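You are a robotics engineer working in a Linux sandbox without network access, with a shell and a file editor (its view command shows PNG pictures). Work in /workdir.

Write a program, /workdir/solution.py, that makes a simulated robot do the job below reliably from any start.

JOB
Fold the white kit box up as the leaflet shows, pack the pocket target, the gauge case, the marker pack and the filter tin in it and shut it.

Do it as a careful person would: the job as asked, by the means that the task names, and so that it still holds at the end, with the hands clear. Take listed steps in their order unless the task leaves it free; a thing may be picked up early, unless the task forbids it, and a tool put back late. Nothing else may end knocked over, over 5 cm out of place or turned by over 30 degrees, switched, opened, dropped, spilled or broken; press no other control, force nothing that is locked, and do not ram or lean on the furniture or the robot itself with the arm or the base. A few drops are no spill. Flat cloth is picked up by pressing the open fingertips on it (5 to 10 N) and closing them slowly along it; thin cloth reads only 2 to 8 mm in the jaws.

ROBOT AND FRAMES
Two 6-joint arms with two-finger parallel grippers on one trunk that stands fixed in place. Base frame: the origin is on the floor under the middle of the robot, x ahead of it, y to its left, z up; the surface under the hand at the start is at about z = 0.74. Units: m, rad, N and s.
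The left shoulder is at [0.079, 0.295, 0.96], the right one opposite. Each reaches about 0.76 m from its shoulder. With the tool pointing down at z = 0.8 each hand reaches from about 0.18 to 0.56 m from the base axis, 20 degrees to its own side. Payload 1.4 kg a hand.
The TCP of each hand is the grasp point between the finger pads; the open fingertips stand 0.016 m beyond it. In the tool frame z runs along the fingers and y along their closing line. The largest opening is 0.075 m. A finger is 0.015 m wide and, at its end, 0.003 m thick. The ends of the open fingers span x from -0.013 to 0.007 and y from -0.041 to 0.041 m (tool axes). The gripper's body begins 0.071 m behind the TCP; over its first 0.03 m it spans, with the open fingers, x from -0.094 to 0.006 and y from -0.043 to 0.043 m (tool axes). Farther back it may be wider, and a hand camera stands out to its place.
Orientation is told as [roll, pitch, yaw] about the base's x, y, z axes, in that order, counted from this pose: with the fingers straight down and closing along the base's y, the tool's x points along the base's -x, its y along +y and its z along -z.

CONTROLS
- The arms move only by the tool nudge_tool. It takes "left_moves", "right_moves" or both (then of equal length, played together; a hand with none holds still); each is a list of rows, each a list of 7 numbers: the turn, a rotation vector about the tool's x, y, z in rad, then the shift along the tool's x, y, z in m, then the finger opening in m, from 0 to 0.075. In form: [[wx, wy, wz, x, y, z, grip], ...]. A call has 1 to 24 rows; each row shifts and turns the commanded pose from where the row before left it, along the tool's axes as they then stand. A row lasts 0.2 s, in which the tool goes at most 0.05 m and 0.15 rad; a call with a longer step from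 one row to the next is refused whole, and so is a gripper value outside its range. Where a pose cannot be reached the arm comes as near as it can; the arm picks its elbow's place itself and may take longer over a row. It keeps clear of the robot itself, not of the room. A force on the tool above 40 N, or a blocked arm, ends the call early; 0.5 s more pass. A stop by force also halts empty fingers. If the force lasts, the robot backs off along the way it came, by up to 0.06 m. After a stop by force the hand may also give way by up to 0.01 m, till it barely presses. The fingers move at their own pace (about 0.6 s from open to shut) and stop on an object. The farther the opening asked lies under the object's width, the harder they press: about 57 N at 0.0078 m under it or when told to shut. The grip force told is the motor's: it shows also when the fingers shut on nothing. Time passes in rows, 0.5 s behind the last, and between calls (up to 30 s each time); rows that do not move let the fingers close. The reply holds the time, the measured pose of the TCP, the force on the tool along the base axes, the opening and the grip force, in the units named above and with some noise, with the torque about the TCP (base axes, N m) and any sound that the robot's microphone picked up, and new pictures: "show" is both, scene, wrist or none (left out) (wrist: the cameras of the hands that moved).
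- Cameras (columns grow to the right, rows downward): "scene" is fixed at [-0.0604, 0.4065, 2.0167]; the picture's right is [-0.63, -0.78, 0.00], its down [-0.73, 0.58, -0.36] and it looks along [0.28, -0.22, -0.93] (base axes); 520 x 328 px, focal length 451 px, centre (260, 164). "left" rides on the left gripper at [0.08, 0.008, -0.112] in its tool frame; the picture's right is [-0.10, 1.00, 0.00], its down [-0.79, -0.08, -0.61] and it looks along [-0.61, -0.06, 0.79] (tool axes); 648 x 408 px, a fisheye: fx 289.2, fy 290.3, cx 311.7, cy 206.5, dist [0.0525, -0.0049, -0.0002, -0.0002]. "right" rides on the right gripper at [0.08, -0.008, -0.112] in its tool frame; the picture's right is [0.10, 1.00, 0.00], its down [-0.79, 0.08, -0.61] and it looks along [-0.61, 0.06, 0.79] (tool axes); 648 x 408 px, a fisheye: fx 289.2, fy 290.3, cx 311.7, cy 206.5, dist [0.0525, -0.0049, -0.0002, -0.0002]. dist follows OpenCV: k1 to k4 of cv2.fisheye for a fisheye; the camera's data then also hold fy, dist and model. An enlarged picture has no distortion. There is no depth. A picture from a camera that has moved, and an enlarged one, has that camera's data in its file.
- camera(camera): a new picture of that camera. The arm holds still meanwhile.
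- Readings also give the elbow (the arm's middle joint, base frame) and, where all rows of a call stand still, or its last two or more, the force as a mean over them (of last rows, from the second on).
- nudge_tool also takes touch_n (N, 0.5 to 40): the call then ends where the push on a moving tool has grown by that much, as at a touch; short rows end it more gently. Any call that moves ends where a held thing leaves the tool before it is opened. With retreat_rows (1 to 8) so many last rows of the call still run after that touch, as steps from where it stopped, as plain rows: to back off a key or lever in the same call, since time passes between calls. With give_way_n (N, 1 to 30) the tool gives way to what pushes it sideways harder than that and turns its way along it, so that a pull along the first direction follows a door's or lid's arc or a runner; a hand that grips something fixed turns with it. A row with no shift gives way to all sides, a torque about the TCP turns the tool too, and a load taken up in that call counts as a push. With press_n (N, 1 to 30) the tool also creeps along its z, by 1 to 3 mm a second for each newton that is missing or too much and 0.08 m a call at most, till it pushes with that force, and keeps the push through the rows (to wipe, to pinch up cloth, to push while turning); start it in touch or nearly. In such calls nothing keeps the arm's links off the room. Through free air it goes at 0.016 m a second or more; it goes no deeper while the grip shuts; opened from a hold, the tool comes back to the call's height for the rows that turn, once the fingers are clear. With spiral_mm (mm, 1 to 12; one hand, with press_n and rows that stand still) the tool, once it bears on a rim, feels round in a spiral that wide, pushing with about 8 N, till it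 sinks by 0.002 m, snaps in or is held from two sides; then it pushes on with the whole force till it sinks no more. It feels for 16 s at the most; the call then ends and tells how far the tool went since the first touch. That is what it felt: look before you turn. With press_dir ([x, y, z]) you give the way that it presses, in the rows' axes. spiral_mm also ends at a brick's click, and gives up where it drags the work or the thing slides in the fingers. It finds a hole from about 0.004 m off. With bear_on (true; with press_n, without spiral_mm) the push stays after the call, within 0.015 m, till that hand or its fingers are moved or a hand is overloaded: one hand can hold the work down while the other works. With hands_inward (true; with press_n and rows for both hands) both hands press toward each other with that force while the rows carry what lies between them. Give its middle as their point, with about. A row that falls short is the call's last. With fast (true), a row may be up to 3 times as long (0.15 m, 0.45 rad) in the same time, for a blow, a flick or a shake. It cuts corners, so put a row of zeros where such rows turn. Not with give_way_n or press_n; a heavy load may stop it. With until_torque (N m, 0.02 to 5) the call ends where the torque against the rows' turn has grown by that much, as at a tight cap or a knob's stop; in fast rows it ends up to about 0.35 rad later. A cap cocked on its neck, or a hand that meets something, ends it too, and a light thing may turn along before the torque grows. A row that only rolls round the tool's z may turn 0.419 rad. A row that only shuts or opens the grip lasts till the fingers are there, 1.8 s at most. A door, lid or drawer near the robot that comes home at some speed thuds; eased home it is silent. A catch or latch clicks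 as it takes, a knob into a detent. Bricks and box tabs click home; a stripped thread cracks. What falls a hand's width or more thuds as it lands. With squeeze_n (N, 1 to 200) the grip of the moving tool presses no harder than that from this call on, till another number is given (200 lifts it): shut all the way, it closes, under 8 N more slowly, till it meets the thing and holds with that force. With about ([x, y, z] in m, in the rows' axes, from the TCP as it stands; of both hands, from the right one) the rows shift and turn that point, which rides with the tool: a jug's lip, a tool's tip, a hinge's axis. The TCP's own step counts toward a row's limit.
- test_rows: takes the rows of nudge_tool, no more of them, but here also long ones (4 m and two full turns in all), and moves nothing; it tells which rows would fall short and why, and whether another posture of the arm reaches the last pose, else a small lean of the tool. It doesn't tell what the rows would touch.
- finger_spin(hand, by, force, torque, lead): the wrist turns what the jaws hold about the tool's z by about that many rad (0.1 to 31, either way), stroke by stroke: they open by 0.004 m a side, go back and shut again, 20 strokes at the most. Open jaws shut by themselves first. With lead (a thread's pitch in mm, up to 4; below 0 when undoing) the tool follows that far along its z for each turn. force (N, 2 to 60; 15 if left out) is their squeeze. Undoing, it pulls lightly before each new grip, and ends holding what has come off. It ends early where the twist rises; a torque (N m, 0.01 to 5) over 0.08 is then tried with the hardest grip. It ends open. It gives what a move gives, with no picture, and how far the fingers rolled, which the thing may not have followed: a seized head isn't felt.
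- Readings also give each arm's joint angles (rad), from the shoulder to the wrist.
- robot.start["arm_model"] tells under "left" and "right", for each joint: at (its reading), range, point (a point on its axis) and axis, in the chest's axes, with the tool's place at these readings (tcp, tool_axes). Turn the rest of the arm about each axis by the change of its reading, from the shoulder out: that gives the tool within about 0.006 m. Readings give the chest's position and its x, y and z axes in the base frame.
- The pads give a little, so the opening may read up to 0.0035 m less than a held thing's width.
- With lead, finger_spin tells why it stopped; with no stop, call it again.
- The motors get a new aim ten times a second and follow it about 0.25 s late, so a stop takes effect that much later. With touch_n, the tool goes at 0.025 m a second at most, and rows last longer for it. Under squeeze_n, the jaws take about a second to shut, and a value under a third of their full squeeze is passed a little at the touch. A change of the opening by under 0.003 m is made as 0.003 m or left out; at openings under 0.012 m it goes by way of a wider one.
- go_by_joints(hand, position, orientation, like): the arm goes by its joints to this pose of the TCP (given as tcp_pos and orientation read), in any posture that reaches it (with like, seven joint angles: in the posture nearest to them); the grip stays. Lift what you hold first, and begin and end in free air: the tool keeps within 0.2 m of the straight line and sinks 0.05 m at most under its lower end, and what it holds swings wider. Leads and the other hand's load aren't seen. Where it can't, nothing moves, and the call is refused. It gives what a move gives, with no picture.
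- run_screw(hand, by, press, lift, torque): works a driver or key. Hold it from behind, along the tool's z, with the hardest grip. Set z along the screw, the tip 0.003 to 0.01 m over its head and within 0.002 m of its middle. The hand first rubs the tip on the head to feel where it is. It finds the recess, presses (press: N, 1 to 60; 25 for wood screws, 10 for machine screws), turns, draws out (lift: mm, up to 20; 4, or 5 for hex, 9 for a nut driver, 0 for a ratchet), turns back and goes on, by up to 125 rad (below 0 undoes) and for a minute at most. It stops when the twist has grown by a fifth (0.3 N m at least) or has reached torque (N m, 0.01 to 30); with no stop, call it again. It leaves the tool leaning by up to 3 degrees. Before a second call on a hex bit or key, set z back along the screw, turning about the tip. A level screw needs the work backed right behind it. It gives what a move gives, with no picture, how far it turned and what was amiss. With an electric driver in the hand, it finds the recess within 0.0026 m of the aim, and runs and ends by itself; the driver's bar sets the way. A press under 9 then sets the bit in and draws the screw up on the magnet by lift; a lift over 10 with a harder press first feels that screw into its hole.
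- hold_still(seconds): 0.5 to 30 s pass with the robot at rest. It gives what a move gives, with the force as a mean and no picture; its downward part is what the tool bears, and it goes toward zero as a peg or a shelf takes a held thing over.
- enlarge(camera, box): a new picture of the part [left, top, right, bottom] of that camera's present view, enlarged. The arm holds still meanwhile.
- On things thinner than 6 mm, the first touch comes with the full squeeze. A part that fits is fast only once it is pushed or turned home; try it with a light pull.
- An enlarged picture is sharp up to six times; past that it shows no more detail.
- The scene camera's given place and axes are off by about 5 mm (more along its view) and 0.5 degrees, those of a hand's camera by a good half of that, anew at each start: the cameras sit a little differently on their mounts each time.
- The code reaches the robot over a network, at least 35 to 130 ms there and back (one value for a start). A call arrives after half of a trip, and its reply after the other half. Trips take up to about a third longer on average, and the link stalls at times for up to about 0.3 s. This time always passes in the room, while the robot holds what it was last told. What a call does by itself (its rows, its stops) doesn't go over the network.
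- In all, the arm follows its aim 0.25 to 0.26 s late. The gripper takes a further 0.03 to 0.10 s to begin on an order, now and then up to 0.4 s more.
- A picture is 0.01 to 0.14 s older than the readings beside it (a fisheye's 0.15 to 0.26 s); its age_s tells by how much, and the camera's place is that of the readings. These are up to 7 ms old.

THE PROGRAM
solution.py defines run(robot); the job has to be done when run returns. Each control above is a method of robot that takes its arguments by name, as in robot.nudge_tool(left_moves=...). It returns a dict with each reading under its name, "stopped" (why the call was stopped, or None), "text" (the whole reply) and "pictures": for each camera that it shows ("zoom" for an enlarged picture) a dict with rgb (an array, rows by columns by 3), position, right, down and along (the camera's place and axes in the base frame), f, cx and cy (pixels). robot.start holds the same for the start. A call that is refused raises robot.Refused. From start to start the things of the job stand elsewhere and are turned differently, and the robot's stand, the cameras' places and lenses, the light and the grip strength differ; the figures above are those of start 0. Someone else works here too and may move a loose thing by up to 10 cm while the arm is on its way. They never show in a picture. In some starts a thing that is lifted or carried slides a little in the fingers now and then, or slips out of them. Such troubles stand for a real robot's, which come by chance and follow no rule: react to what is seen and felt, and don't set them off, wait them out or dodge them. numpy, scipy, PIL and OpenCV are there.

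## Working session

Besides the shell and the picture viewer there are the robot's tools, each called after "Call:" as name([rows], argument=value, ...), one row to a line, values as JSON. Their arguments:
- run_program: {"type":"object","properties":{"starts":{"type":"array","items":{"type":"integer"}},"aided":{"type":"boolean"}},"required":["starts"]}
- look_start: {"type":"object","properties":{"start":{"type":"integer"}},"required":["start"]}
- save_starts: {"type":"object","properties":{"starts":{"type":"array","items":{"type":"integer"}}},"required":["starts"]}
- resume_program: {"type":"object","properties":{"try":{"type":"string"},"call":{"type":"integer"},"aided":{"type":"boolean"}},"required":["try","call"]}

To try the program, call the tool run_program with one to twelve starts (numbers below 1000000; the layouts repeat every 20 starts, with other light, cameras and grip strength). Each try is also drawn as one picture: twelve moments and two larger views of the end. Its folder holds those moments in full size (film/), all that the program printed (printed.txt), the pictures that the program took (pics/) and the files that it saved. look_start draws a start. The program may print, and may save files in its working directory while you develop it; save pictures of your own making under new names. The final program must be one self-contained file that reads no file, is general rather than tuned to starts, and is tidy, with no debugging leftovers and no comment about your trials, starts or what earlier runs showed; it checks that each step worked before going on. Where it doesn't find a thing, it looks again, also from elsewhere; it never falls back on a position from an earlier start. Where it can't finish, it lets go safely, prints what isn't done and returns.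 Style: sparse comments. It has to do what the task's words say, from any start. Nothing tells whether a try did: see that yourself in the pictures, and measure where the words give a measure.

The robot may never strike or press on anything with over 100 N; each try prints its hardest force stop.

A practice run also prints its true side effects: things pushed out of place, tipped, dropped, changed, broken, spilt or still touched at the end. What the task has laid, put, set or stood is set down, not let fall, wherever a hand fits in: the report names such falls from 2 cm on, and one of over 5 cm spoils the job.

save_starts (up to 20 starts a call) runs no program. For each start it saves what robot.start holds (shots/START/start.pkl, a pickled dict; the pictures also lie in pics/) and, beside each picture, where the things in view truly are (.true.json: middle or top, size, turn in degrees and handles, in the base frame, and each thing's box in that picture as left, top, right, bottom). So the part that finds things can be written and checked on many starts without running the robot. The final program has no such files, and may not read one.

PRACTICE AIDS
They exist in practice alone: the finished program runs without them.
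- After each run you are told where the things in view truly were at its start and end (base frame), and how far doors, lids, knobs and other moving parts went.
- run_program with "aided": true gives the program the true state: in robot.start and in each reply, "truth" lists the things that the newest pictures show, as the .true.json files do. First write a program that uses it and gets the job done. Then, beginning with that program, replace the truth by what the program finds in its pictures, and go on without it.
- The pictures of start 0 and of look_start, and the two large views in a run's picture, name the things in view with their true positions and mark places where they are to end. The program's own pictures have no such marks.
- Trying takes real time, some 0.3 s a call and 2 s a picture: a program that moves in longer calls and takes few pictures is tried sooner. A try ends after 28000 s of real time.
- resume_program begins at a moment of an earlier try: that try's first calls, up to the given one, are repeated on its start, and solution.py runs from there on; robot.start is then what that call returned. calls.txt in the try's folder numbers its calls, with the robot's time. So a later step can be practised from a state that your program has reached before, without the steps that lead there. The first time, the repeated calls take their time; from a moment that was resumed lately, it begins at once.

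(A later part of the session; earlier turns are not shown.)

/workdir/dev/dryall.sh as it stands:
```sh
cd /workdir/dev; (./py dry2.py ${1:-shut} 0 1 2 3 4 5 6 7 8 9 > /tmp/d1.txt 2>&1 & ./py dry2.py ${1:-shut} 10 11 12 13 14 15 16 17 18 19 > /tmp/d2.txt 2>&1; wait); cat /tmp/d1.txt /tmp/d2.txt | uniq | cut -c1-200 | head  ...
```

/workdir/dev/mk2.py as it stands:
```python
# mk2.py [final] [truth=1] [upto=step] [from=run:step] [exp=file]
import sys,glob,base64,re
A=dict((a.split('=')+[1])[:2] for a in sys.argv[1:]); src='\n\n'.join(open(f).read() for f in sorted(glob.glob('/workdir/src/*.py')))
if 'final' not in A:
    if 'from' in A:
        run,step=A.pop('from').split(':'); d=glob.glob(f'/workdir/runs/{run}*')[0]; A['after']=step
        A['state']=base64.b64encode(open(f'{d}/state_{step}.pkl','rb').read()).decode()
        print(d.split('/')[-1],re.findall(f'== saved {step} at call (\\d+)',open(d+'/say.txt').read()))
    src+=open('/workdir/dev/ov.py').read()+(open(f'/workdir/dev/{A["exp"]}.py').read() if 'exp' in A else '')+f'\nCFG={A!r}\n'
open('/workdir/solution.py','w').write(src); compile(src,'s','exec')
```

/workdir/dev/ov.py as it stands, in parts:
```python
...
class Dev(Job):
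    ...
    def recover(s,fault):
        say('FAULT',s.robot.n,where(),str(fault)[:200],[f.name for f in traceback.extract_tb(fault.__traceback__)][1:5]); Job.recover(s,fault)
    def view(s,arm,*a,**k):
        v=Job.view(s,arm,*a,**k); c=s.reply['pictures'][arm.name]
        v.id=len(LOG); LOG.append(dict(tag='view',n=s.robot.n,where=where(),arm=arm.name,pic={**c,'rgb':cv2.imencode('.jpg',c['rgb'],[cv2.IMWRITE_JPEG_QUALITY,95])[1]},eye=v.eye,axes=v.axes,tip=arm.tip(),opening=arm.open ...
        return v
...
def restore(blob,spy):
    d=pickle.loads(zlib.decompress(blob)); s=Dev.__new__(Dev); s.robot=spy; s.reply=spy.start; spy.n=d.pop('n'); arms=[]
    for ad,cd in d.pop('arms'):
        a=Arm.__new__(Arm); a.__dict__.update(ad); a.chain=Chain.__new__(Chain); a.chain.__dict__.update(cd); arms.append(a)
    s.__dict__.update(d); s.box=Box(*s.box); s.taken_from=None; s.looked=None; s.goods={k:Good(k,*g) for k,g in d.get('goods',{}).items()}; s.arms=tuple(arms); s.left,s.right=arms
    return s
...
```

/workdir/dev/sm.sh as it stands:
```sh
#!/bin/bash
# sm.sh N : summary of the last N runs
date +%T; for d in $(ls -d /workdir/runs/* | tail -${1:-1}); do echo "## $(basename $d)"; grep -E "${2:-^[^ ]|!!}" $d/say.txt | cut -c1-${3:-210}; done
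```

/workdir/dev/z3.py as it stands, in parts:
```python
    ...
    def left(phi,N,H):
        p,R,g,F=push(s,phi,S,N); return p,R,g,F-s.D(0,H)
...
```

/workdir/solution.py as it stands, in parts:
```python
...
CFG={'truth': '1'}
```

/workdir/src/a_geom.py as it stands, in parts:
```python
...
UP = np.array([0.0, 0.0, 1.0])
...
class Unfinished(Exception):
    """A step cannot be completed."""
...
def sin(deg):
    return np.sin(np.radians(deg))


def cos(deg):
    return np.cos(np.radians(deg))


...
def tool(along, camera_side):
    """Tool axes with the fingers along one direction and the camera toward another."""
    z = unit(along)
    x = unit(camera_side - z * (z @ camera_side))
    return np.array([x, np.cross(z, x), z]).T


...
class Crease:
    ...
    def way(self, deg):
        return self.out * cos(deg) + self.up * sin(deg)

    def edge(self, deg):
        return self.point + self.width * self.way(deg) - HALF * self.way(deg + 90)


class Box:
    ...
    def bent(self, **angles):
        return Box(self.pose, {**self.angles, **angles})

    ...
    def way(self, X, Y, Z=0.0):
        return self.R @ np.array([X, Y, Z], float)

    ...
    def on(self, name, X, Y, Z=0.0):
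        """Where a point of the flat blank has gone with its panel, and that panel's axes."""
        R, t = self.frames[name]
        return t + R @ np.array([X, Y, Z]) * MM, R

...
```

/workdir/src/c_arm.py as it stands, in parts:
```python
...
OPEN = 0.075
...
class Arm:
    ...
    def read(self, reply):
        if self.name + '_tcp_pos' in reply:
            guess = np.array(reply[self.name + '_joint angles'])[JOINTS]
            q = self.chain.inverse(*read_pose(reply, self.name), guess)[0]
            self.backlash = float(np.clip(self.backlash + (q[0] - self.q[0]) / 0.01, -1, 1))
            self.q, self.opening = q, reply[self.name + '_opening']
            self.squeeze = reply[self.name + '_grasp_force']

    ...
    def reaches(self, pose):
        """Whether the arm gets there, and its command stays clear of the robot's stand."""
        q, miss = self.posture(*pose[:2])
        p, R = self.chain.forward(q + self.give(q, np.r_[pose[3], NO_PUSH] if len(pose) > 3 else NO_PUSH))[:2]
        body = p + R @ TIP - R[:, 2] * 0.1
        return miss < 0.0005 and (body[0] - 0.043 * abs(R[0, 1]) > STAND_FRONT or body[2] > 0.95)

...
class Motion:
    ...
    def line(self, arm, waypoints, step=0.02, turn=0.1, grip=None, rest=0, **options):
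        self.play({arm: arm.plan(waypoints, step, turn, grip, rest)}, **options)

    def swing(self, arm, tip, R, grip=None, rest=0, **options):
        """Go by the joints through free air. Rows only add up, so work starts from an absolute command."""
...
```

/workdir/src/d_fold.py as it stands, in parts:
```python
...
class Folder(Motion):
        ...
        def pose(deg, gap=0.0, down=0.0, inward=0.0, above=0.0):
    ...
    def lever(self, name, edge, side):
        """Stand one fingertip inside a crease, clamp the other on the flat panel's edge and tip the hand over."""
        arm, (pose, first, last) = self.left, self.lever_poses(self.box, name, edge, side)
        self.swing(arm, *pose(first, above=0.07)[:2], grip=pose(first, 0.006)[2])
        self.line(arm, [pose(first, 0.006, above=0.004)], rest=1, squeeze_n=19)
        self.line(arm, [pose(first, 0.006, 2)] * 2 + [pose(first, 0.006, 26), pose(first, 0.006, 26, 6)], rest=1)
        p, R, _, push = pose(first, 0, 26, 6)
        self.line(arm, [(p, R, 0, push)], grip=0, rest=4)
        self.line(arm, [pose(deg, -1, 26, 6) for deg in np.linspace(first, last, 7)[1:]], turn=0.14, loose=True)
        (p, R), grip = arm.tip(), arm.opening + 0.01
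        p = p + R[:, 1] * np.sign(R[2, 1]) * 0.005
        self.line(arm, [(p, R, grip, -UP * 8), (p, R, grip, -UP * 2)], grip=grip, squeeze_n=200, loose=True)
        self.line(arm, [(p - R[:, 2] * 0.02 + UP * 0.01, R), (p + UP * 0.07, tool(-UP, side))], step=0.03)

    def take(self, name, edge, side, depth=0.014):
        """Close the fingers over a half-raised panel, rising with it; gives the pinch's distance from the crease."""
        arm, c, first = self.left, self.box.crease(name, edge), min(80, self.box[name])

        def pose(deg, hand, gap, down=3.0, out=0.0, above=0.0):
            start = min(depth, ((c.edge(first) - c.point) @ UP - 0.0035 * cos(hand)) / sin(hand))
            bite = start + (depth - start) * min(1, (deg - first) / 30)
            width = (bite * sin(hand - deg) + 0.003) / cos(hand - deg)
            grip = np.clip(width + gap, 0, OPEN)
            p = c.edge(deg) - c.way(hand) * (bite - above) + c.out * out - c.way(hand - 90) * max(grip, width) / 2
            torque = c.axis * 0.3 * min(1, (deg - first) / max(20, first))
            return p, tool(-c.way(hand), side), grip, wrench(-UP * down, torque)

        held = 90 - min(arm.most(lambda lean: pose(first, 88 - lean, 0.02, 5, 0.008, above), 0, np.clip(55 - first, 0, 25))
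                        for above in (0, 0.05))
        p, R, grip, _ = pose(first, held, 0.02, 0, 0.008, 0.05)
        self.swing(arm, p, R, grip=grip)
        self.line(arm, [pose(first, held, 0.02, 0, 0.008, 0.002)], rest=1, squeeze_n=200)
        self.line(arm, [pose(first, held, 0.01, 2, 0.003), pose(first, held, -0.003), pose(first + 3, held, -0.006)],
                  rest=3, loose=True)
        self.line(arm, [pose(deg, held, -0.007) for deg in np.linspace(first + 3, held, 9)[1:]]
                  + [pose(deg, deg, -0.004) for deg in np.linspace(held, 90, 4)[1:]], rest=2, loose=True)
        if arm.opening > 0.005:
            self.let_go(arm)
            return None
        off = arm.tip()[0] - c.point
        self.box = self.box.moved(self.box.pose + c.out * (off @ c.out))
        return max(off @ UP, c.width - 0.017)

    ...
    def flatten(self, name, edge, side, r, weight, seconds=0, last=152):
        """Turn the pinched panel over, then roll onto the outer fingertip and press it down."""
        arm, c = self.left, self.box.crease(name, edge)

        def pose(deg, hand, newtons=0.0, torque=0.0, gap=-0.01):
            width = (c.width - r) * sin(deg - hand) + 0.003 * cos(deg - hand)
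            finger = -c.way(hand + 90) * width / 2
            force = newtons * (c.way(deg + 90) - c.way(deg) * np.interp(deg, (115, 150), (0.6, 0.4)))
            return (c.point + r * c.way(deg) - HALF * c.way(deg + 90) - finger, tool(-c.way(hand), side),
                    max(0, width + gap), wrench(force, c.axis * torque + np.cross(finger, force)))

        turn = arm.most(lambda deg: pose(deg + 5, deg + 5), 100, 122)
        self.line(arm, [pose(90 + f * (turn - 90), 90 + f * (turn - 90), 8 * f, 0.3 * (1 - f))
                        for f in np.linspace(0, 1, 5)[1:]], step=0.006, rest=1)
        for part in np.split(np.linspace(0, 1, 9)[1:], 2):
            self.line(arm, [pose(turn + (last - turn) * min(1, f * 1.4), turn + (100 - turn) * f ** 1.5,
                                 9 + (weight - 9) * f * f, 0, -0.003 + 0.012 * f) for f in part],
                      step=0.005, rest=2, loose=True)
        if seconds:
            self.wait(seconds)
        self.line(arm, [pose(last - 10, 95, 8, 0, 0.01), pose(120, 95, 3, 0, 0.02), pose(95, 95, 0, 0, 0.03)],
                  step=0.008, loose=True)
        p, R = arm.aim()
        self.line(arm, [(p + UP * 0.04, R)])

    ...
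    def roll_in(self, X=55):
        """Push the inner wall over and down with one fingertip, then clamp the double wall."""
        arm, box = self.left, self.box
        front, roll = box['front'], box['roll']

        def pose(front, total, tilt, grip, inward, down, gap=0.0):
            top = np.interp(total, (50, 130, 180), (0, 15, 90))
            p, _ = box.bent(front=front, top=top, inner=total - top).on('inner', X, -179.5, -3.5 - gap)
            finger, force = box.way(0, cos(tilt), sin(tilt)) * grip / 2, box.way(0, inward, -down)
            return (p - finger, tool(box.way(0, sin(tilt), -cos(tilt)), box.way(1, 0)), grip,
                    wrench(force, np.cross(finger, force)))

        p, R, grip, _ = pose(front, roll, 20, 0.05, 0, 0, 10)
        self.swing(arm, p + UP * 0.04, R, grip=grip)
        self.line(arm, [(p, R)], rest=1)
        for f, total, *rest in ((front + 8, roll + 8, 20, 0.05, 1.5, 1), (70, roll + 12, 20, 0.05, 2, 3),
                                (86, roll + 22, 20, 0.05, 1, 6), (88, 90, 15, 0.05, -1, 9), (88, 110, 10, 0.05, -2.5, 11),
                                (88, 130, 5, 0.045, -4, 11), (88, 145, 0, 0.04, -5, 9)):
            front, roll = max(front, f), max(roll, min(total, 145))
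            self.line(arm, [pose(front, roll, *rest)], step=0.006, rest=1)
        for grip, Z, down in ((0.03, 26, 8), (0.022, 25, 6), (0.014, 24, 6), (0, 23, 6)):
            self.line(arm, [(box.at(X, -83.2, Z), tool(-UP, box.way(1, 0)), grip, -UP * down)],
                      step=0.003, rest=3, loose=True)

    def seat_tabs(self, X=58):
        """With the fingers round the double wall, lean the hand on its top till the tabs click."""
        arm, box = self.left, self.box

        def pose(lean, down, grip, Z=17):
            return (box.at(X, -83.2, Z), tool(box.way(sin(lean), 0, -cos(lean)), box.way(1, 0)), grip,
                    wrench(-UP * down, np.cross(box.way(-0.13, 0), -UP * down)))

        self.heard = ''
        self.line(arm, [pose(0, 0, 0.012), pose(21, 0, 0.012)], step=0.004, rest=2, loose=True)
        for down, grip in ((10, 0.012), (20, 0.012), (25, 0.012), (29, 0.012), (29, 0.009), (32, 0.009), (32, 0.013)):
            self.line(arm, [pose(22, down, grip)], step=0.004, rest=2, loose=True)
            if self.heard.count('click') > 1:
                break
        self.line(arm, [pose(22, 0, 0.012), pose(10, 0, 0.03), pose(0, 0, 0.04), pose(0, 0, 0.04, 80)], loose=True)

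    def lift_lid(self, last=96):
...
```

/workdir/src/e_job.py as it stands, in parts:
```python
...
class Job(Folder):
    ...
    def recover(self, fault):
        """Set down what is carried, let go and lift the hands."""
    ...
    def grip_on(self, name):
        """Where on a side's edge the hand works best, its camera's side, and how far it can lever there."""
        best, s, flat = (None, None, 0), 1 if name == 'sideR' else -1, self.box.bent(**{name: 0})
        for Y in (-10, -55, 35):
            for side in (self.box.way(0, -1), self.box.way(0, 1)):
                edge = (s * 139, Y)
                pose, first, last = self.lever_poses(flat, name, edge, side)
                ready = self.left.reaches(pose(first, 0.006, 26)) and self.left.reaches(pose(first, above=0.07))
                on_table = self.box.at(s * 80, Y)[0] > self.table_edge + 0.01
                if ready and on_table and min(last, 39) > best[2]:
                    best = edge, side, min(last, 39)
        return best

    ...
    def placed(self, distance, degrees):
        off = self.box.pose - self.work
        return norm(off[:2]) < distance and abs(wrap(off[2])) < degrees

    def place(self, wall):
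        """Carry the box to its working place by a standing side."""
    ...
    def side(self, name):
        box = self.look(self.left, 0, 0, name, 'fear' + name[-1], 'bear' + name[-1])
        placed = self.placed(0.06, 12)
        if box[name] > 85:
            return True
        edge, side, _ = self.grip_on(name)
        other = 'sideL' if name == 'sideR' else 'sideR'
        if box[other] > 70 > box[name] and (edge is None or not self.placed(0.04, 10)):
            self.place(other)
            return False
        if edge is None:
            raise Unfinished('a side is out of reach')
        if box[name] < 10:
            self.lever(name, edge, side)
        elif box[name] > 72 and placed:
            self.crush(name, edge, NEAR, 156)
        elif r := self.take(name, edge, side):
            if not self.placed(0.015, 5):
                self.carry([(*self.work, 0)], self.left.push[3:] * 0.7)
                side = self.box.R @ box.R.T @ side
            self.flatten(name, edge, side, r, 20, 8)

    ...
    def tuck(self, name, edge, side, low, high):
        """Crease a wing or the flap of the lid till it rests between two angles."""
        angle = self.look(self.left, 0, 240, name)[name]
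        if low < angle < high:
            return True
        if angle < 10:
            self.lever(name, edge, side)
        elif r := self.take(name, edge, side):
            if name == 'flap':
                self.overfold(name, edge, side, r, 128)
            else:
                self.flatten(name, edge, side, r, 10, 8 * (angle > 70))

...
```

```bash
cd /workdir/src; python3 - <<'E'
p='d_fold.py'; s=open(p).read()
def rep(a,b):
    global s
    assert s.count(a)==1,a
    s=s.replace(a,b)
rep("[pose(first, 0.006, 2)] * 2 + [pose(first, 0.006, 26), pose(first, 0.006, 26, 6)], rest=1)",
    "[pose(first, 0.006, 2)] * 2 + [pose(first, 0.006, 12, 1), pose(first, 0.006, 26, 6)], rest=1)")
rep('''            grip = np.clip(width + gap, 0, OPEN)
            p = c.edge(deg)''','''            grip = np.clip(width + gap, 0.012, OPEN) * (width + gap > 0.007)  # narrow openings are not kept to
            p = c.edge(deg)''')
rep("c.way(hand - 90) * max(grip, width) / 2","c.way(hand - 90) * min(OPEN, width + max(0, gap)) / 2")
rep("        self.line(arm, [pose(first, held, 0.01, 2, 0.003), pose(first, held, -0.003), pose(first + 3, held, -0.006)],\n                  rest=3, loose=True)",
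    "        self.line(arm, [pose(first, held, 0.01, 2, 0.003), pose(first, held, -0.003), pose(first + 3, held, -0.006)],\n                  rest=3, loose=True)")
rep("if arm.opening > 0.005:","if not 0.001 < arm.opening < 0.005:")
rep('''        p, R, grip, _ = pose(front, roll, 20, 0.05, 0, 0, 10)
        self.swing(arm, p + UP * 0.04, R, grip=grip)
        self.line(arm, [(p, R)], rest=1)
''','''        def behind(front, tilt):
            p, _ = box.bent(front=front).on('front', X, -124, -2.5)
            R = tool(box.way(0, sin(tilt), -cos(tilt)), box.way(1, 0))
            return p + box.way(0, cos(tilt), sin(tilt)) * 0.032, R, 0.064, box.way(0, 2, 0)

        if roll > 85:  # the inner wall would come down on the ears, so the other finger raises the front wall first
            p, R, grip, _ = behind(front - 15, 30)
            self.swing(arm, p - R[:, 2] * 0.06, R, grip=grip)
            self.line(arm, [(p, R), behind(max(front, 70), 25), behind(90, 20)], step=0.008, rest=2)
            front = 90
        else:
            p, R, grip, _ = pose(front, roll, 20, 0.05, 0, 0, 10)
            self.swing(arm, p + UP * 0.04, R, grip=grip)
            self.line(arm, [(p, R)], rest=1)
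''')
rep('''        for f, total, *rest in ((front + 8, roll + 8, 20, 0.05, 1.5, 1), (70, roll + 12, 20, 0.05, 2, 3),
                                (86, roll + 22, 20, 0.05, 1, 6), (88, 90, 15, 0.05, -1, 9), (88, 110, 10, 0.05, -2.5, 11),
                                (88, 130, 5, 0.045, -4, 11), (88, 145, 0, 0.04, -5, 9)):
            front, roll = max(front, f), max(roll, min(total, 145))
            self.line(arm, [pose(front, roll, *rest)], step=0.006, rest=1)
''','''        stages = ((front + 8, roll + 8, 20, 0.05, 1.5, 1), (70, roll + 12, 20, 0.05, 2, 3), (86, roll + 22, 20, 0.05, 1, 6),
                  (88, 90, 15, 0.05, -1, 9), (88, 110, 10, 0.05, -2.5, 11), (88, 130, 5, 0.045, -4, 11),
                  (88, 145, 0, 0.04, -5, 9))
        for f, total, *rest in stages[4 * (roll > 85):]:
            front, roll = max(front, f), max(roll, total)
            self.line(arm, [pose(front, min(roll, 145), *rest)], step=0.006, rest=1)
''')
rep('''        self.line(arm, [pose(0, 0, 0.012), pose(21, 0, 0.012)], step=0.004, rest=2, loose=True)
        for down, grip in ((10, 0.012), (20, 0.012), (25, 0.012), (29, 0.012), (29, 0.009), (32, 0.009), (32, 0.013)):
            self.line(arm, [pose(22, down, grip)], step=0.004, rest=2, loose=True)
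            if self.heard.count('click') > 1:
                break
        self.line(arm, [pose(22, 0, 0.012), pose(10, 0, 0.03), pose(0, 0, 0.04), pose(0, 0, 0.04, 80)], loose=True)
''','''        self.line(arm, [pose(0, 0, 0.01), pose(21, 0, 0.01)], step=0.004, grip=0.01, rest=2, loose=True)
        again = ((8, 0.006), (8, 0.0095), (27, 0.0095), (32, 0.0095), (32, 0.013))
        for down, grip in ((15, 0.01), (25, 0.01), (30, 0.01), (30, 0.0135)) + again * 3:
            self.line(arm, [pose(22, down, grip)], step=0.004, grip=grip, rest=2, loose=True)
            if self.heard.count('click') > 1:
                break
        self.line(arm, [pose(22, 0, 0.014), pose(10, 0, 0.03), pose(0, 0, 0.04), pose(0, 0, 0.04, 80)],
                  grip=0.014, loose=True)
''')
open(p,'w').write(s)
p='e_job.py'; s=open(p).read()
rep("self.left.reaches(pose(first, 0.006, 26)) and self.left.reaches(pose(first, above=0.07))",
    "all(map(self.left.reaches, (pose(first, 0.006, 26, 6), pose(first, 0.006, 12, 1), pose(first, above=0.07))))")
rep("if box[name] < 10:","if box[name] < 12:")
rep("if angle < 10:","if angle < 11:")
open(p,'w').write(s)
p='../dev/ov.py'; s=open(p).read()
rep("[1:5]); Job.recover(s,fault)","""[1:5]); Job.recover(s,fault)
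        s.nf=getattr(s,'nf',0)+1
        if s.nf==int(CFG.get('strict',99)): raise Unfinished('strict')
    def repeat(s,what,times,*a): return Job.repeat(s,what,min(times,int(CFG.get('times',99))),*a)""")
rep("s.taken_from=None; s.looked=None;","s.taken_from=None; s.looked=None; s.nf=0;")
open(p,'w').write(s)
E
cd ../dev; bash dryall.sh 2>&1 | tail -22; python3 mk2.py truth=1 strict=2 times=6 from=098_start6:ears
```

```text
0 ok 483 141; 1 ok 469 138; 2 ok 484 141; 3 ok 484 141; 4 ok 472 138; 5 ok 484 141; 6 ok 484 141; 7 ok 484 141; 8 ok 484 141; 9 ok 472 138; 10 ok 484 141; 11 ok 472 138; 12 ok 472 138; 13 ok 472 138; 
098_start6 ['213']
```

Call:
resume_program(try="098_start6", call=213, aided=true)

```text
start 6: the program ran to its end; ended at 980 s after 191 calls; force stops 0; side effects: none; picture: runs/099_start6/film.png
truly, at the start (base frame, m): white kit box middle [0.522, 0.227, 0.741], turned 141.0 degrees; pocket target middle [0.443, -0.184, 0.752], turned -90.0 degrees; white kit box inside top [0.521, 0.225, 0.743], turned 141.0 degrees; gauge case middle [0.443, -0.26, 0.754], turned -90.0 degrees; marker pack middle [0.547, -0.184, 0.753], turned -90.0 degrees; filter tin middle [0.547, -0.26, 0.753], turned -90.0 degrees; white kit box right lid wing middle [0.301, 0.123, 0.741], turned to 0.0 degrees (shut 90.0, open 0.0); white kit box right back ear middle [0.363, 0.214, 0.741], turned to 0.0 degrees (shut 90.0, open 0.0); white kit box lid middle [0.385, 0.059, 0.741], turned to -0.0 degrees (shut 90.0, open 0.0); white kit box back wall middle [0.452, 0.141, 0.741], turned to -0.0 degrees (shut 90.0, open 0.0); white kit box lid flap middle [0.321, -0.019, 0.741], turned to 0.0 degrees (shut 90.0, open 0.0); white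 kit box right side middle [0.432, 0.3, 0.741], turned to 0.0 degrees (shut 90.0, open 0.0); white kit box left lid wing middle [0.465, -0.01, 0.741], turned to 0.0 degrees (shut 90.0, open 0.0); white kit box left back ear middle [0.542, 0.068, 0.741], turned to 0.0 degrees (shut 90.0, open 0.0); white kit box left side middle [0.612, 0.154, 0.741], turned to 0.0 degrees (shut 90.0, open 0.0); white kit box right front ear middle [0.503, 0.387, 0.741], turned to -0.0 degrees (shut 90.0, open 0.0)
truly, at the end (base frame, m): white kit box middle [0.499, 0.05, 0.742], turned -3.0 degrees; pocket target middle [0.443, -0.184, 0.752], turned -90.0 degrees; white kit box inside top [0.499, 0.052, 0.743], turned -3.0 degrees; gauge case middle [0.443, -0.26, 0.754], turned -90.0 degrees; marker pack middle [0.547, -0.184, 0.753], turned -90.0 degrees; white kit box left lid wing middle [0.423, 0.274, 0.76], turned to 91.3 degrees (shut 90.0, open 0.0); white kit box lid middle [0.509, 0.266, 0.741], turned to 0.0 degrees (shut 90.0, open 0.0); white kit box lid flap middle [0.514, 0.367, 0.742], turned to 0.4 degrees (shut 90.0, open 0.0); white kit box left back ear middle [0.439, 0.137, 0.765], turned to 88.5 degrees (shut 90.0, open 0.0); white kit box back wall middle [0.504, 0.161, 0.742], turned to -0.1 degrees (shut 90.0, open 0.0); white kit box right lid wing middle [0.594, 0.266, 0.76], turned to 96.4 degrees (shut 90.0, open 0.0); white kit box right back ear middle [0.568, 0.132, 0.765], turned to 87.5 degrees (shut 90.0, open 0.0); white kit box left side middle [0.408, 0.055, 0.766], turned to 90.9 degrees (shut 90.0, open 0.0); kit goods tray middle [0.495, -0.222, 0.746], turned -90.0 degrees; white kit box right side middle [0.591, 0.046, 0.766], turned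 to 90.3 degrees (shut 90.0, open 0.0); white kit box wall top middle [0.496, -0.033, 0.79], turned to 80.8 degrees (shut 90.0, open 0.0)
truly, parts that move: white kit box right lid wing turns from 90 (shut) to 0 (open) degrees: 0 at the start, 0 to 172 on the way, 96.4 at the end; white kit box right back ear turns from 90 (shut) to 0 (open) degrees: 0 at the start, -52.5 to 154.5 on the way, 87.5 at the end; white kit box lid turns from 90 (shut) to 0 (open) degrees: -0 at the start, -0.2 to 1.2 on the way, 0 at the end; white kit box back wall turns from 90 (shut) to 0 (open) degrees: -0 at the start, -1.2 to 0.7 on the way, -0.1 at the end; white kit box lid flap turns from 90 (shut) to 0 (open) degrees: 0 at the start, -0.1 to 0.8 on the way, 0.4 at the end; white kit box right side turns from 90 (shut) to 0 (open) degrees: 0 at the start, 0 to 156 on the way, 90.3 at the end; white kit box left lid wing turns from 90 (shut) to 0 (open) degrees: 0 at the start, 0 to 167.6 on the way, 91.3 at the end; white kit box left back ear turns from 90 (shut) to 0 (open) degrees: 0 at the start, -76.5 to 155.7 on the way, 88.5 at the end
Not done: a wing does not stand
```

```bash
cd /workdir/dev; cat dryall.sh; ./sm.sh 1
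```

```text
cd /workdir/dev; (./py dry2.py ${1:-shut} 0 1 2 3 4 5 6 7 8 9 > /tmp/d1.txt 2>&1 & ./py dry2.py ${1:-shut} 10 11 12 13 14 15 16 17 18 19 > /tmp/d2.txt 2>&1; wait); cat /tmp/d1.txt /tmp/d2.txt | uniq | cut -c1-200 | head -30
06:47:20
## 099_start6
look 216 front_wall.front [394 321 -180]  
look 227 front_wall.front [394 321 -180] inner=14 
look 245 front_wall.front [396 321 -180] front=44 inner=48 
look 270 front_wall.front [396 321 180] front=90 top=81 inner=98 
== saved front_wall at call 274 t=681
look 277 turn_round.place [396 321 180]  
look 291 turn_round.place [404 69 -0]  
== saved turn_round at call 291 t=730
look 294 lid_creases.tuck [404 69 -0]  
look 305 lid_creases.tuck [404 68 -0] wingR=10 
look 316 lid_creases.tuck [400 66 1] wingR=15 
look 329 lid_creases.tuck [396 65 2] wingR=97 
look 340 lid_creases.tuck [396 65 2] wingL=19 
look 353 lid_creases.tuck [405 54 -6] wingL=58 
look 366 lid_creases.tuck [425 50 -8]  
look 379 lid_creases.tuck [463 48 -6]  
look 392 lid_creases.tuck [484 46 -6] wingL=65 
END FAILED 402 Unfinished('a wing does not stand') ['lid_creases', 'repeat', 'repeat']
FAULT 402  a wing does not stand ['lid_creases', 'repeat', 'repeat']
```

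```bash
cd /workdir/runs; awk '($1+0>=258 && $1+0<=268) || ($1+0>=295 && $1+0<=402)' 099_start6/say.txt | grep -vE "view.swing|swing   $" | cut -c1-170; cat /tmp/d2.txt | tail -3
```

```text
  258 front.roll_in L[56 -82 16] e[1 1 -8] F[-0 0 -1] w[0 -0 0] o15.5/12 R[2 320 3] e[2 3 -2] F[0 0 -8] w[1 -0 -1] o0.0/44 inner=130 top=36  
  259 front.roll_in L[55 -85 15] e[0 -2 -8] F[-0 1 -1] w[-0 -0 0] o8.1/57 R[2 320 3] e[2 3 -2] F[0 0 -8] w[1 -0 -1] o0.0/45 inner=124 top=55  
  260 front.seat_tabs L[58 -83 15] e[-0 0 -2] F[-0 -0 1] w[-0 0 0] o10.6/10 R[2 320 3] e[2 3 -2] F[0 0 -8] w[1 -0 -1] o0.0/45 top=52  
  262 front.seat_tabs L[59 -83 14] e[1 -0 -3] F[6 -0 -10] w[-0 -0 -0] o10.6/6 R[2 319 3] e[2 2 -2] F[0 0 -7] w[0 -0 -0] o0.0/45 inner=121 top=55  
  263 front.seat_tabs L[62 -84 13] e[4 -1 -4] F[10 -0 -17] w[-1 -1 -0] o10.3/4 R[1 319 3] e[1 2 -2] F[1 1 -7] w[0 0 -0] o0.0/45 inner=111 top=68  
  265 front.seat_tabs L[62 -84 13] e[4 -1 -4] F[12 -0 -20] w[-1 -1 -1] o9.9/2 R[1 318 4] e[1 1 -2] F[1 1 -7] w[0 0 -0] o0.0/44   
  266 front.seat_tabs L[62 -82 75] e[4 1 -5] F[-1 0 2] w[0 -1 0] o40.0/0 R[2 319 3] e[2 2 -2] F[1 1 -7] w[0 0 -0] o0.0/44   
  296 lever.swing L[91 231 70] e[-6 1 -1] F[1 -0 1] w[0 1 0] o65.9/0   
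  297 tuck.lever L[98 231 4] e[-2 1 -2] F[-0 -0 2] w[-0 0 -0] o65.9/0   
  298 tuck.lever L[93 229 -4] e[-7 -1 -5] F[-3 -0 -22] w[-1 1 0] o65.5/0   
  299 tuck.lever L[93 229 -3] e[-4 -1 -4] F[-4 0 -22] w[-1 1 0] o58.1/17   
  300 tuck.lever L[86 229 12] e[-5 -1 -4] F[-3 0 -11] w[-1 1 0] o44.3/0 wingR=10  
  301 tuck.lever L[94 231 17] e[4 1 2] F[-1 -0 -1] w[0 -1 0] o54.4/0   
  302 tuck.lever L[88 228 84] e[-2 -1 -1] F[0 -0 0] w[0 0 -0] o54.5/0   
  307 lever.swing L[92 232 70] e[-4 2 -1] F[0 -0 1] w[-0 1 -0] o64.6/0   
  308 tuck.lever L[98 231 4] e[-1 1 -1] F[0 -0 0] w[-0 0 -0] o64.6/0   
  309 tuck.lever L[93 230 -3] e[-6 0 -5] F[-3 -0 -23] w[-0 1 1] o64.3/0   
  310 tuck.lever L[92 229 -3] e[-5 -1 -4] F[-4 -0 -23] w[-0 1 1] o56.2/16   
  311 tuck.lever L[89 229 9] e[-3 -1 -4] F[-2 0 -13] w[-1 0 1] o42.3/2 BOX[397 68 1] wingR=28  
  312 tuck.lever L[98 231 13] e[4 1 2] F[-1 -0 -1] w[0 -1 0] o52.4/0 wingR=15  
  313 tuck.lever L[93 229 80] e[-0 -1 -1] F[-0 0 -0] w[0 0 -0] o52.4/0   
  318 take.swing L[117 230 51] e[-2 -0 -4] F[0 -0 1] w[0 0 -0] o45.0/0   
  319 tuck.take L[109 231 6] e[-1 1 -1] F[0 0 -1] w[0 0 0] o45.0/0   
  320 tuck.take L[112 229 8] e[-0 -1 3] F[0 0 -4] w[-0 -0 1] o18.2/6 wingR=26  
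  321 tuck.take L[87 229 30] e[0 -1 4] F[2 1 -5] w[-0 -0 1] o2.0/58 wingR=89  
  322 tuck.flatten L[65 230 25] e[-6 -0 -1] F[-3 1 -8] w[-1 1 1] o2.0/58 BOX[395 69 1] wingR=122  
  323 tuck.flatten L[42 230 5] e[-19 0 -14] F[-3 -0 -5] w[-1 4 0] o11.2/3 BOX[393 67 2] wingR=170  
  324 tuck.flatten L[43 229 4] e[-14 -1 -12] F[-1 -0 -7] w[-0 3 -0] o20.0/1 wingR=172  
  325 tuck.flatten L[84 229 29] e[-1 -1 -2] F[0 0 0] w[-0 1 -0] o33.1/0 wingR=97  
  326 tuck.flatten L[85 228 70] e[0 -2 -0] F[0 0 -0] w[-0 0 -0] o33.1/0   
  331 lever.swing L[-96 232 73] e[0 2 1] F[-0 -1 1] w[0 -0 0] o65.5/0   
  332 tuck.lever L[-100 231 6] e[-0 1 0] F[0 0 -2] w[0 0 0] o65.5/0   
  333 tuck.lever L[-101 229 1] e[-1 -1 0] F[4 -0 -26] w[-0 0 0] o65.0/0   
  334 tuck.lever L[-97 231 2] e[-0 1 0] F[4 -0 -27] w[0 0 0] o56.5/16   
  335 tuck.lever L[-90 230 13] e[1 -0 -3] F[3 -0 -23] w[-0 -0 -0] o48.2/8 wingL=46  
  336 tuck.lever L[-99 231 19] e[-5 1 4] F[1 -0 -2] w[0 1 0] o58.3/0 wingL=19  
  337 tuck.lever L[-94 230 85] e[0 0 -0] F[-0 -0 1] w[-0 0 0] o58.7/0   
  342 take.swing L[-119 230 56] e[1 0 -0] F[-0 -0 2] w[-0 0 -0] o43.6/0   
  343 tuck.take L[-113 230 8] e[-3 0 -1] F[0 -0 0] w[0 0 0] o43.6/0   
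  344 tuck.take L[-113 231 9] e[-2 1 2] F[2 2 -11] w[0 0 1] o18.4/20 wingL=21  
  345 tuck.take L[-86 231 32] e[1 1 5] F[-0 1 -9] w[1 0 0] o2.0/58 wingL=89  
  346 tuck.flatten L[-67 231 25] e[4 1 -2] F[4 -1 -7] w[0 -1 -0] o2.0/58 wingL=122  
  347 tuck.flatten L[-40 226 6] e[21 -4 -14] F[1 -0 -3] w[-1 -5 -1] o9.2/1 BOX[403 56 -7] wingL=106  
  348 tuck.flatten L[-45 226 5] e[11 -4 -11] F[0 -1 -1] w[-2 -2 -0] o18.4/1 wingL=82  
  349 tuck.flatten L[-78 226 31] e[6 -4 -1] F[-1 1 1] w[-1 -1 0] o33.5/0 wingL=58  
  350 tuck.flatten L[-86 229 71] e[-2 -1 -1] F[0 0 2] w[-1 0 0] o33.5/0   
  355 take.swing L[-101 230 71] e[0 0 0] F[0 0 0] w[-0 0 0] o32.0/0   
  356 tuck.take L[-102 229 22] e[-1 -1 0] F[-0 0 0] w[-0 -0 -0] o32.0/0   
  357 tuck.take L[-94 228 25] e[8 -2 4] F[-1 1 -5] w[-1 -2 -1] o2.2/58 BOX[421 63 0] wingL=88  
  358 tuck.take L[-93 228 25] e[-6 -2 -2] F[-0 0 -1] w[-1 1 -1] o2.2/58 wingL=91  
  359 tuck.flatten L[-66 226 19] e[9 -4 -2] F[4 0 -6] w[-3 -2 -2] o2.2/58 BOX[413 57 -3] wingL=122  
  360 tuck.flatten L[-43 225 5] e[21 -5 -9] F[1 0 -6] w[-2 -5 -0] o13.3/0 BOX[424 50 -10] wingL=105  
  361 tuck.flatten L[-49 225 5] e[11 -5 -8] F[1 0 -5] w[-2 -2 -0] o23.4/0 wingL=81  
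  362 tuck.flatten L[-78 229 23] e[7 -1 -2] F[-1 -0 2] w[-0 -2 0] o33.5/0 BOX[422 51 -8] wingL=61  
  363 tuck.flatten L[-87 230 64] e[-2 -0 -1] F[0 -0 1] w[-0 0 0] o33.5/0   
  368 take.swing L[-101 230 69] e[-1 -0 -2] F[-0 -0 2] w[-0 0 -0] o31.0/0   
  369 tuck.take L[-101 229 23] e[-1 -1 -0] F[-0 0 0] w[-0 -0 -0] o31.0/0   
  370 tuck.take L[-92 227 25] e[8 -3 3] F[-1 1 -4] w[-1 -2 -1] o2.2/58 BOX[451 60 0] wingL=88  
  371 tuck.take L[-91 228 25] e[-4 -2 -2] F[-0 0 -0] w[-1 1 -1] o2.2/58 wingL=91  
  372 tuck.flatten L[-67 226 21] e[9 -4 -1] F[5 0 -5] w[-3 -2 -2] o2.2/58 BOX[443 55 -3] wingL=118  
  373 tuck.flatten L[-31 226 4] e[33 -4 -11] F[0 0 -4] w[-2 -8 -1] o13.3/0 BOX[466 45 -10] wingL=102  
  374 tuck.flatten L[-38 225 4] e[22 -5 -8] F[-1 0 -6] w[-2 -5 -1] o23.8/0 wingL=79  
  375 tuck.flatten L[-78 229 24] e[7 -1 -1] F[-1 0 1] w[-0 -2 0] o31.7/0 BOX[460 50 -6] wingL=62  
  376 tuck.flatten L[-86 229 64] e[-2 -1 -1] F[0 0 0] w[-0 0 -0] o31.7/0   
  381 take.swing L[-99 229 71] e[0 -1 -1] F[-0 0 0] w[-0 -0 0] o31.3/0   
  382 tuck.take L[-101 230 22] e[-2 -0 -1] F[-0 0 1] w[-0 0 -0] o31.3/0   
  383 tuck.take L[-93 228 24] e[7 -2 2] F[-1 0 -2] w[-1 -2 -1] o2.2/58 BOX[481 57 0] wingL=88  
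  384 tuck.take L[-92 229 24] e[-5 -1 -3] F[-0 0 -1] w[-1 1 -1] o2.2/58 wingL=91  
  385 tuck.flatten L[-68 227 20] e[9 -3 -2] F[5 0 -5] w[-3 -2 -2] o2.2/58 BOX[475 52 -3] wingL=115  
  386 tuck.flatten L[-53 227 5] e[12 -3 -10] F[2 -0 -5] w[-1 -3 -0] o14.4/0 BOX[480 48 -6] wingL=108  
  387 tuck.flatten L[-59 226 5] e[1 -4 -7] F[1 -0 -6] w[-1 -1 -0] o23.8/0 wingL=88  
  388 tuck.flatten L[-82 230 24] e[3 -0 -0] F[-0 -0 1] w[-0 -1 0] o32.8/0 wingL=65  
  389 tuck.flatten L[-86 230 63] e[-1 -0 -1] F[-0 0 0] w[-0 0 0] o32.8/0   
  394 take.swing L[-97 232 72] e[1 2 -1] F[-0 -0 2] w[-0 -0 0] o30.2/0   
  395 tuck.take L[-100 231 24] e[-2 1 -1] F[0 0 0] w[-0 0 -0] o30.2/0   
  396 tuck.take L[-91 228 26] e[8 -2 3] F[-1 1 -4] w[-0 -1 -1] o2.0/58 BOX[505 56 0] wingL=88  
  397 tuck.take L[-90 229 26] e[-3 -1 -1] F[-0 -0 -1] w[-1 1 -1] o2.0/58 wingL=91  
  398 tuck.flatten L[-68 227 23] e[10 -3 -1] F[5 0 -5] w[-3 -2 -2] o2.0/58 BOX[499 50 -3] wingL=112  
  399 tuck.flatten L[-52 228 10] e[12 -2 -7] F[2 -0 -6] w[-1 -3 -0] o14.0/4 wingL=152  
  400 tuck.flatten L[-50 228 4] e[9 -2 -9] F[0 -0 -6] w[-1 -2 -0] o23.4/0 wingL=168  
  401 tuck.flatten L[-82 230 26] e[3 -0 -0] F[-0 -0 1] w[0 -1 0] o31.5/0 wingL=91  
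  402 tuck.flatten L[-86 230 66] e[-1 0 -0] F[0 -0 1] w[0 -0 0] o31.5/0   
10 ok 484 141; 11 ok 472 138; 12 ok 472 138; 13 ok 472 138; 14 ok 472 138; 15 ok 484 141; 16 ok 484 141; 17 ok 484 141; 18 ok 484 141; 19 ok 484 141; 
```

```bash
cd /workdir/src; python3 - <<'E'
p='d_fold.py'; s=open(p).read()
def rep(a,b):
    global s
    assert s.count(a)==1,a
    s=s.replace(a,b)
rep("np.interp(deg, (115, 150), (0.6, 0.4))","np.interp(deg, (115, 135, 150), (0.75, 0.6, 0.4))")
rep("pose(deg + 5, deg + 5), 100, 122)","pose(deg + 5, deg + 5), 100, 138)")
rep("""                        for f in np.linspace(0, 1, 5)[1:]], step=0.006, rest=1)
        for part""","""                        for f in np.linspace(0, 1, 7)[1:]], step=0.007, turn=0.14, rest=1)
        for part""")
open(p,'w').write(s)
p='e_job.py'; s=open(p).read()
rep("""        if angle < 11:
            self.lever""","""        if not self.placed(0.04, 10):
            self.place('sideR')
        elif angle < 11:
            self.lever""")
open(p,'w').write(s)
E
cd ../dev; python3 mk2.py truth=1 strict=2 times=6 from=099_start6:turn_round
```

```text
099_start6 ['291']
```

Call:
resume_program(try="099_start6", call=291, aided=true)

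```text
start 6: the program ran to its end; ended at 1175 s after 205 calls; force stops 0; side effects: none; picture: runs/100_start6/film.png
truly, at the start (base frame, m): white kit box middle [0.522, 0.227, 0.741], turned 141.0 degrees; pocket target middle [0.443, -0.184, 0.752], turned -90.0 degrees; white kit box inside top [0.521, 0.225, 0.743], turned 141.0 degrees; gauge case middle [0.443, -0.26, 0.754], turned -90.0 degrees; marker pack middle [0.547, -0.184, 0.753], turned -90.0 degrees; filter tin middle [0.547, -0.26, 0.753], turned -90.0 degrees; white kit box right lid wing middle [0.301, 0.123, 0.741], turned to 0.0 degrees (shut 90.0, open 0.0); white kit box right back ear middle [0.363, 0.214, 0.741], turned to 0.0 degrees (shut 90.0, open 0.0); white kit box lid middle [0.385, 0.059, 0.741], turned to -0.0 degrees (shut 90.0, open 0.0); white kit box back wall middle [0.452, 0.141, 0.741], turned to -0.0 degrees (shut 90.0, open 0.0); white kit box lid flap middle [0.321, -0.019, 0.741], turned to 0.0 degrees (shut 90.0, open 0.0); white kit box right side middle [0.432, 0.3, 0.741], turned to 0.0 degrees (shut 90.0, open 0.0); white kit box left lid wing middle [0.465, -0.01, 0.741], turned to 0.0 degrees (shut 90.0, open 0.0); white kit box left back ear middle [0.542, 0.068, 0.741], turned to 0.0 degrees (shut 90.0, open 0.0); white kit box left side middle [0.612, 0.154, 0.741], turned to 0.0 degrees (shut 90.0, open 0.0); white kit box right front ear middle [0.503, 0.387, 0.741], turned to -0.0 degrees (shut 90.0, open 0.0)
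truly, at the end (base frame, m): white kit box middle [0.396, 0.081, 0.741], turned 2.0 degrees; white kit box inside top [0.396, 0.083, 0.743], turned 2.0 degrees; kit goods tray middle [0.495, -0.222, 0.746], turned -90.0 degrees; white kit box wall top middle [0.4, -0.002, 0.79], turned to 80.3 degrees (shut 90.0, open 0.0); white kit box front wall middle [0.4, -0.006, 0.766], turned to 89.5 degrees (shut 90.0, open 0.0); white kit box inner wall middle [0.399, 0.001, 0.767], turned to 98.7 degrees (shut 90.0, open 0.0); white kit box lid flap middle [0.399, 0.006, 0.765], turned to 85.5 degrees (shut 90.0, open 0.0); white kit box left side middle [0.305, 0.078, 0.766], turned to 90.9 degrees (shut 90.0, open 0.0); white kit box left lid wing middle [0.311, 0.082, 0.768], turned to 94.0 degrees (shut 90.0, open 0.0); white kit box lid middle [0.396, 0.088, 0.787], turned to 94.2 degrees (shut 90.0, open 0.0); white kit box left back ear middle [0.329, 0.162, 0.765], turned to 89.5 degrees (shut 90.0, open 0.0); white kit box back wall middle [0.393, 0.169, 0.766], turned to 87.5 degrees (shut 90.0, open 0.0); white kit box right back ear middle [0.458, 0.167, 0.765], turned to 89.4 degrees (shut 90.0, open 0.0); white kit box right lid wing middle [0.482, 0.089, 0.768], turned to 95.1 degrees (shut 90.0, open 0.0); white kit box right side middle [0.488, 0.084, 0.766], turned to 90.3 degrees (shut 90.0, open 0.0)
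truly, parts that move: white kit box right lid wing turns from 90 (shut) to 0 (open) degrees: 0 at the start, 0 to 171.3 on the way, 95.1 at the end; white kit box right back ear turns from 90 (shut) to 0 (open) degrees: 0 at the start, 0 to 89.8 on the way, 89.4 at the end; white kit box lid turns from 90 (shut) to 0 (open) degrees: -0 at the start, -1.2 to 94.8 on the way, 94.2 at the end; white kit box back wall turns from 90 (shut) to 0 (open) degrees: -0 at the start, -1.2 to 90.5 on the way, 87.5 at the end; white kit box lid flap turns from 90 (shut) to 0 (open) degrees: 0 at the start, -0.1 to 127.7 on the way, 85.5 at the end; white kit box right side turns from 90 (shut) to 0 (open) degrees: 0 at the start, 0 to 90.7 on the way, 90.3 at the end; white kit box left lid wing turns from 90 (shut) to 0 (open) degrees: 0 at the start, 0 to 170 on the way, 94 at the end; white kit box left back ear turns from 90 (shut) to 0 (open) degrees: 0 at the start, 0 to 89.8 on the way, 89.5 at the end
```

```bash
cd /workdir/dev; ./sm.sh 1
```

```text
06:59:07
## 100_start6
look 294 lid_creases.tuck [404 69 -0]  
look 305 lid_creases.tuck [404 68 -0] wingR=10 
look 316 lid_creases.tuck [399 66 1] wingR=16 
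look 329 lid_creases.tuck [395 65 2] wingR=96 
look 340 lid_creases.tuck [395 65 2] wingL=18 
look 353 lid_creases.tuck [395 64 1] wingL=95 
look 364 lid_creases.tuck [395 64 1] flap=20 
look 376 lid_creases.tuck [395 61 1] flap=66 
look 379 lid_creases.place [395 61 1]  
== saved lid_creases at call 379 t=934
look 382 back_wall.back [395 61 1]  
look 398 back_wall.back [396 63 -0] back=40 flap=49 
== saved back_wall at call 404 t=999
look 407 pack [399 80 2] back=37 
== saved pack at call 455 t=1100
look 458 shut.lid [399 81 2]  
look 494 shut.lid [399 79 2] back=88 lid=94 flap=86 
== saved shut at call 496 t=1175
END ok wingR=95 bearR=89 lid=94 back=88 flap=86 sideR=90 wingL=94 bearL=90 sideL=91 fearR=90 front=90 top=80 inner=99 fearL=90
```

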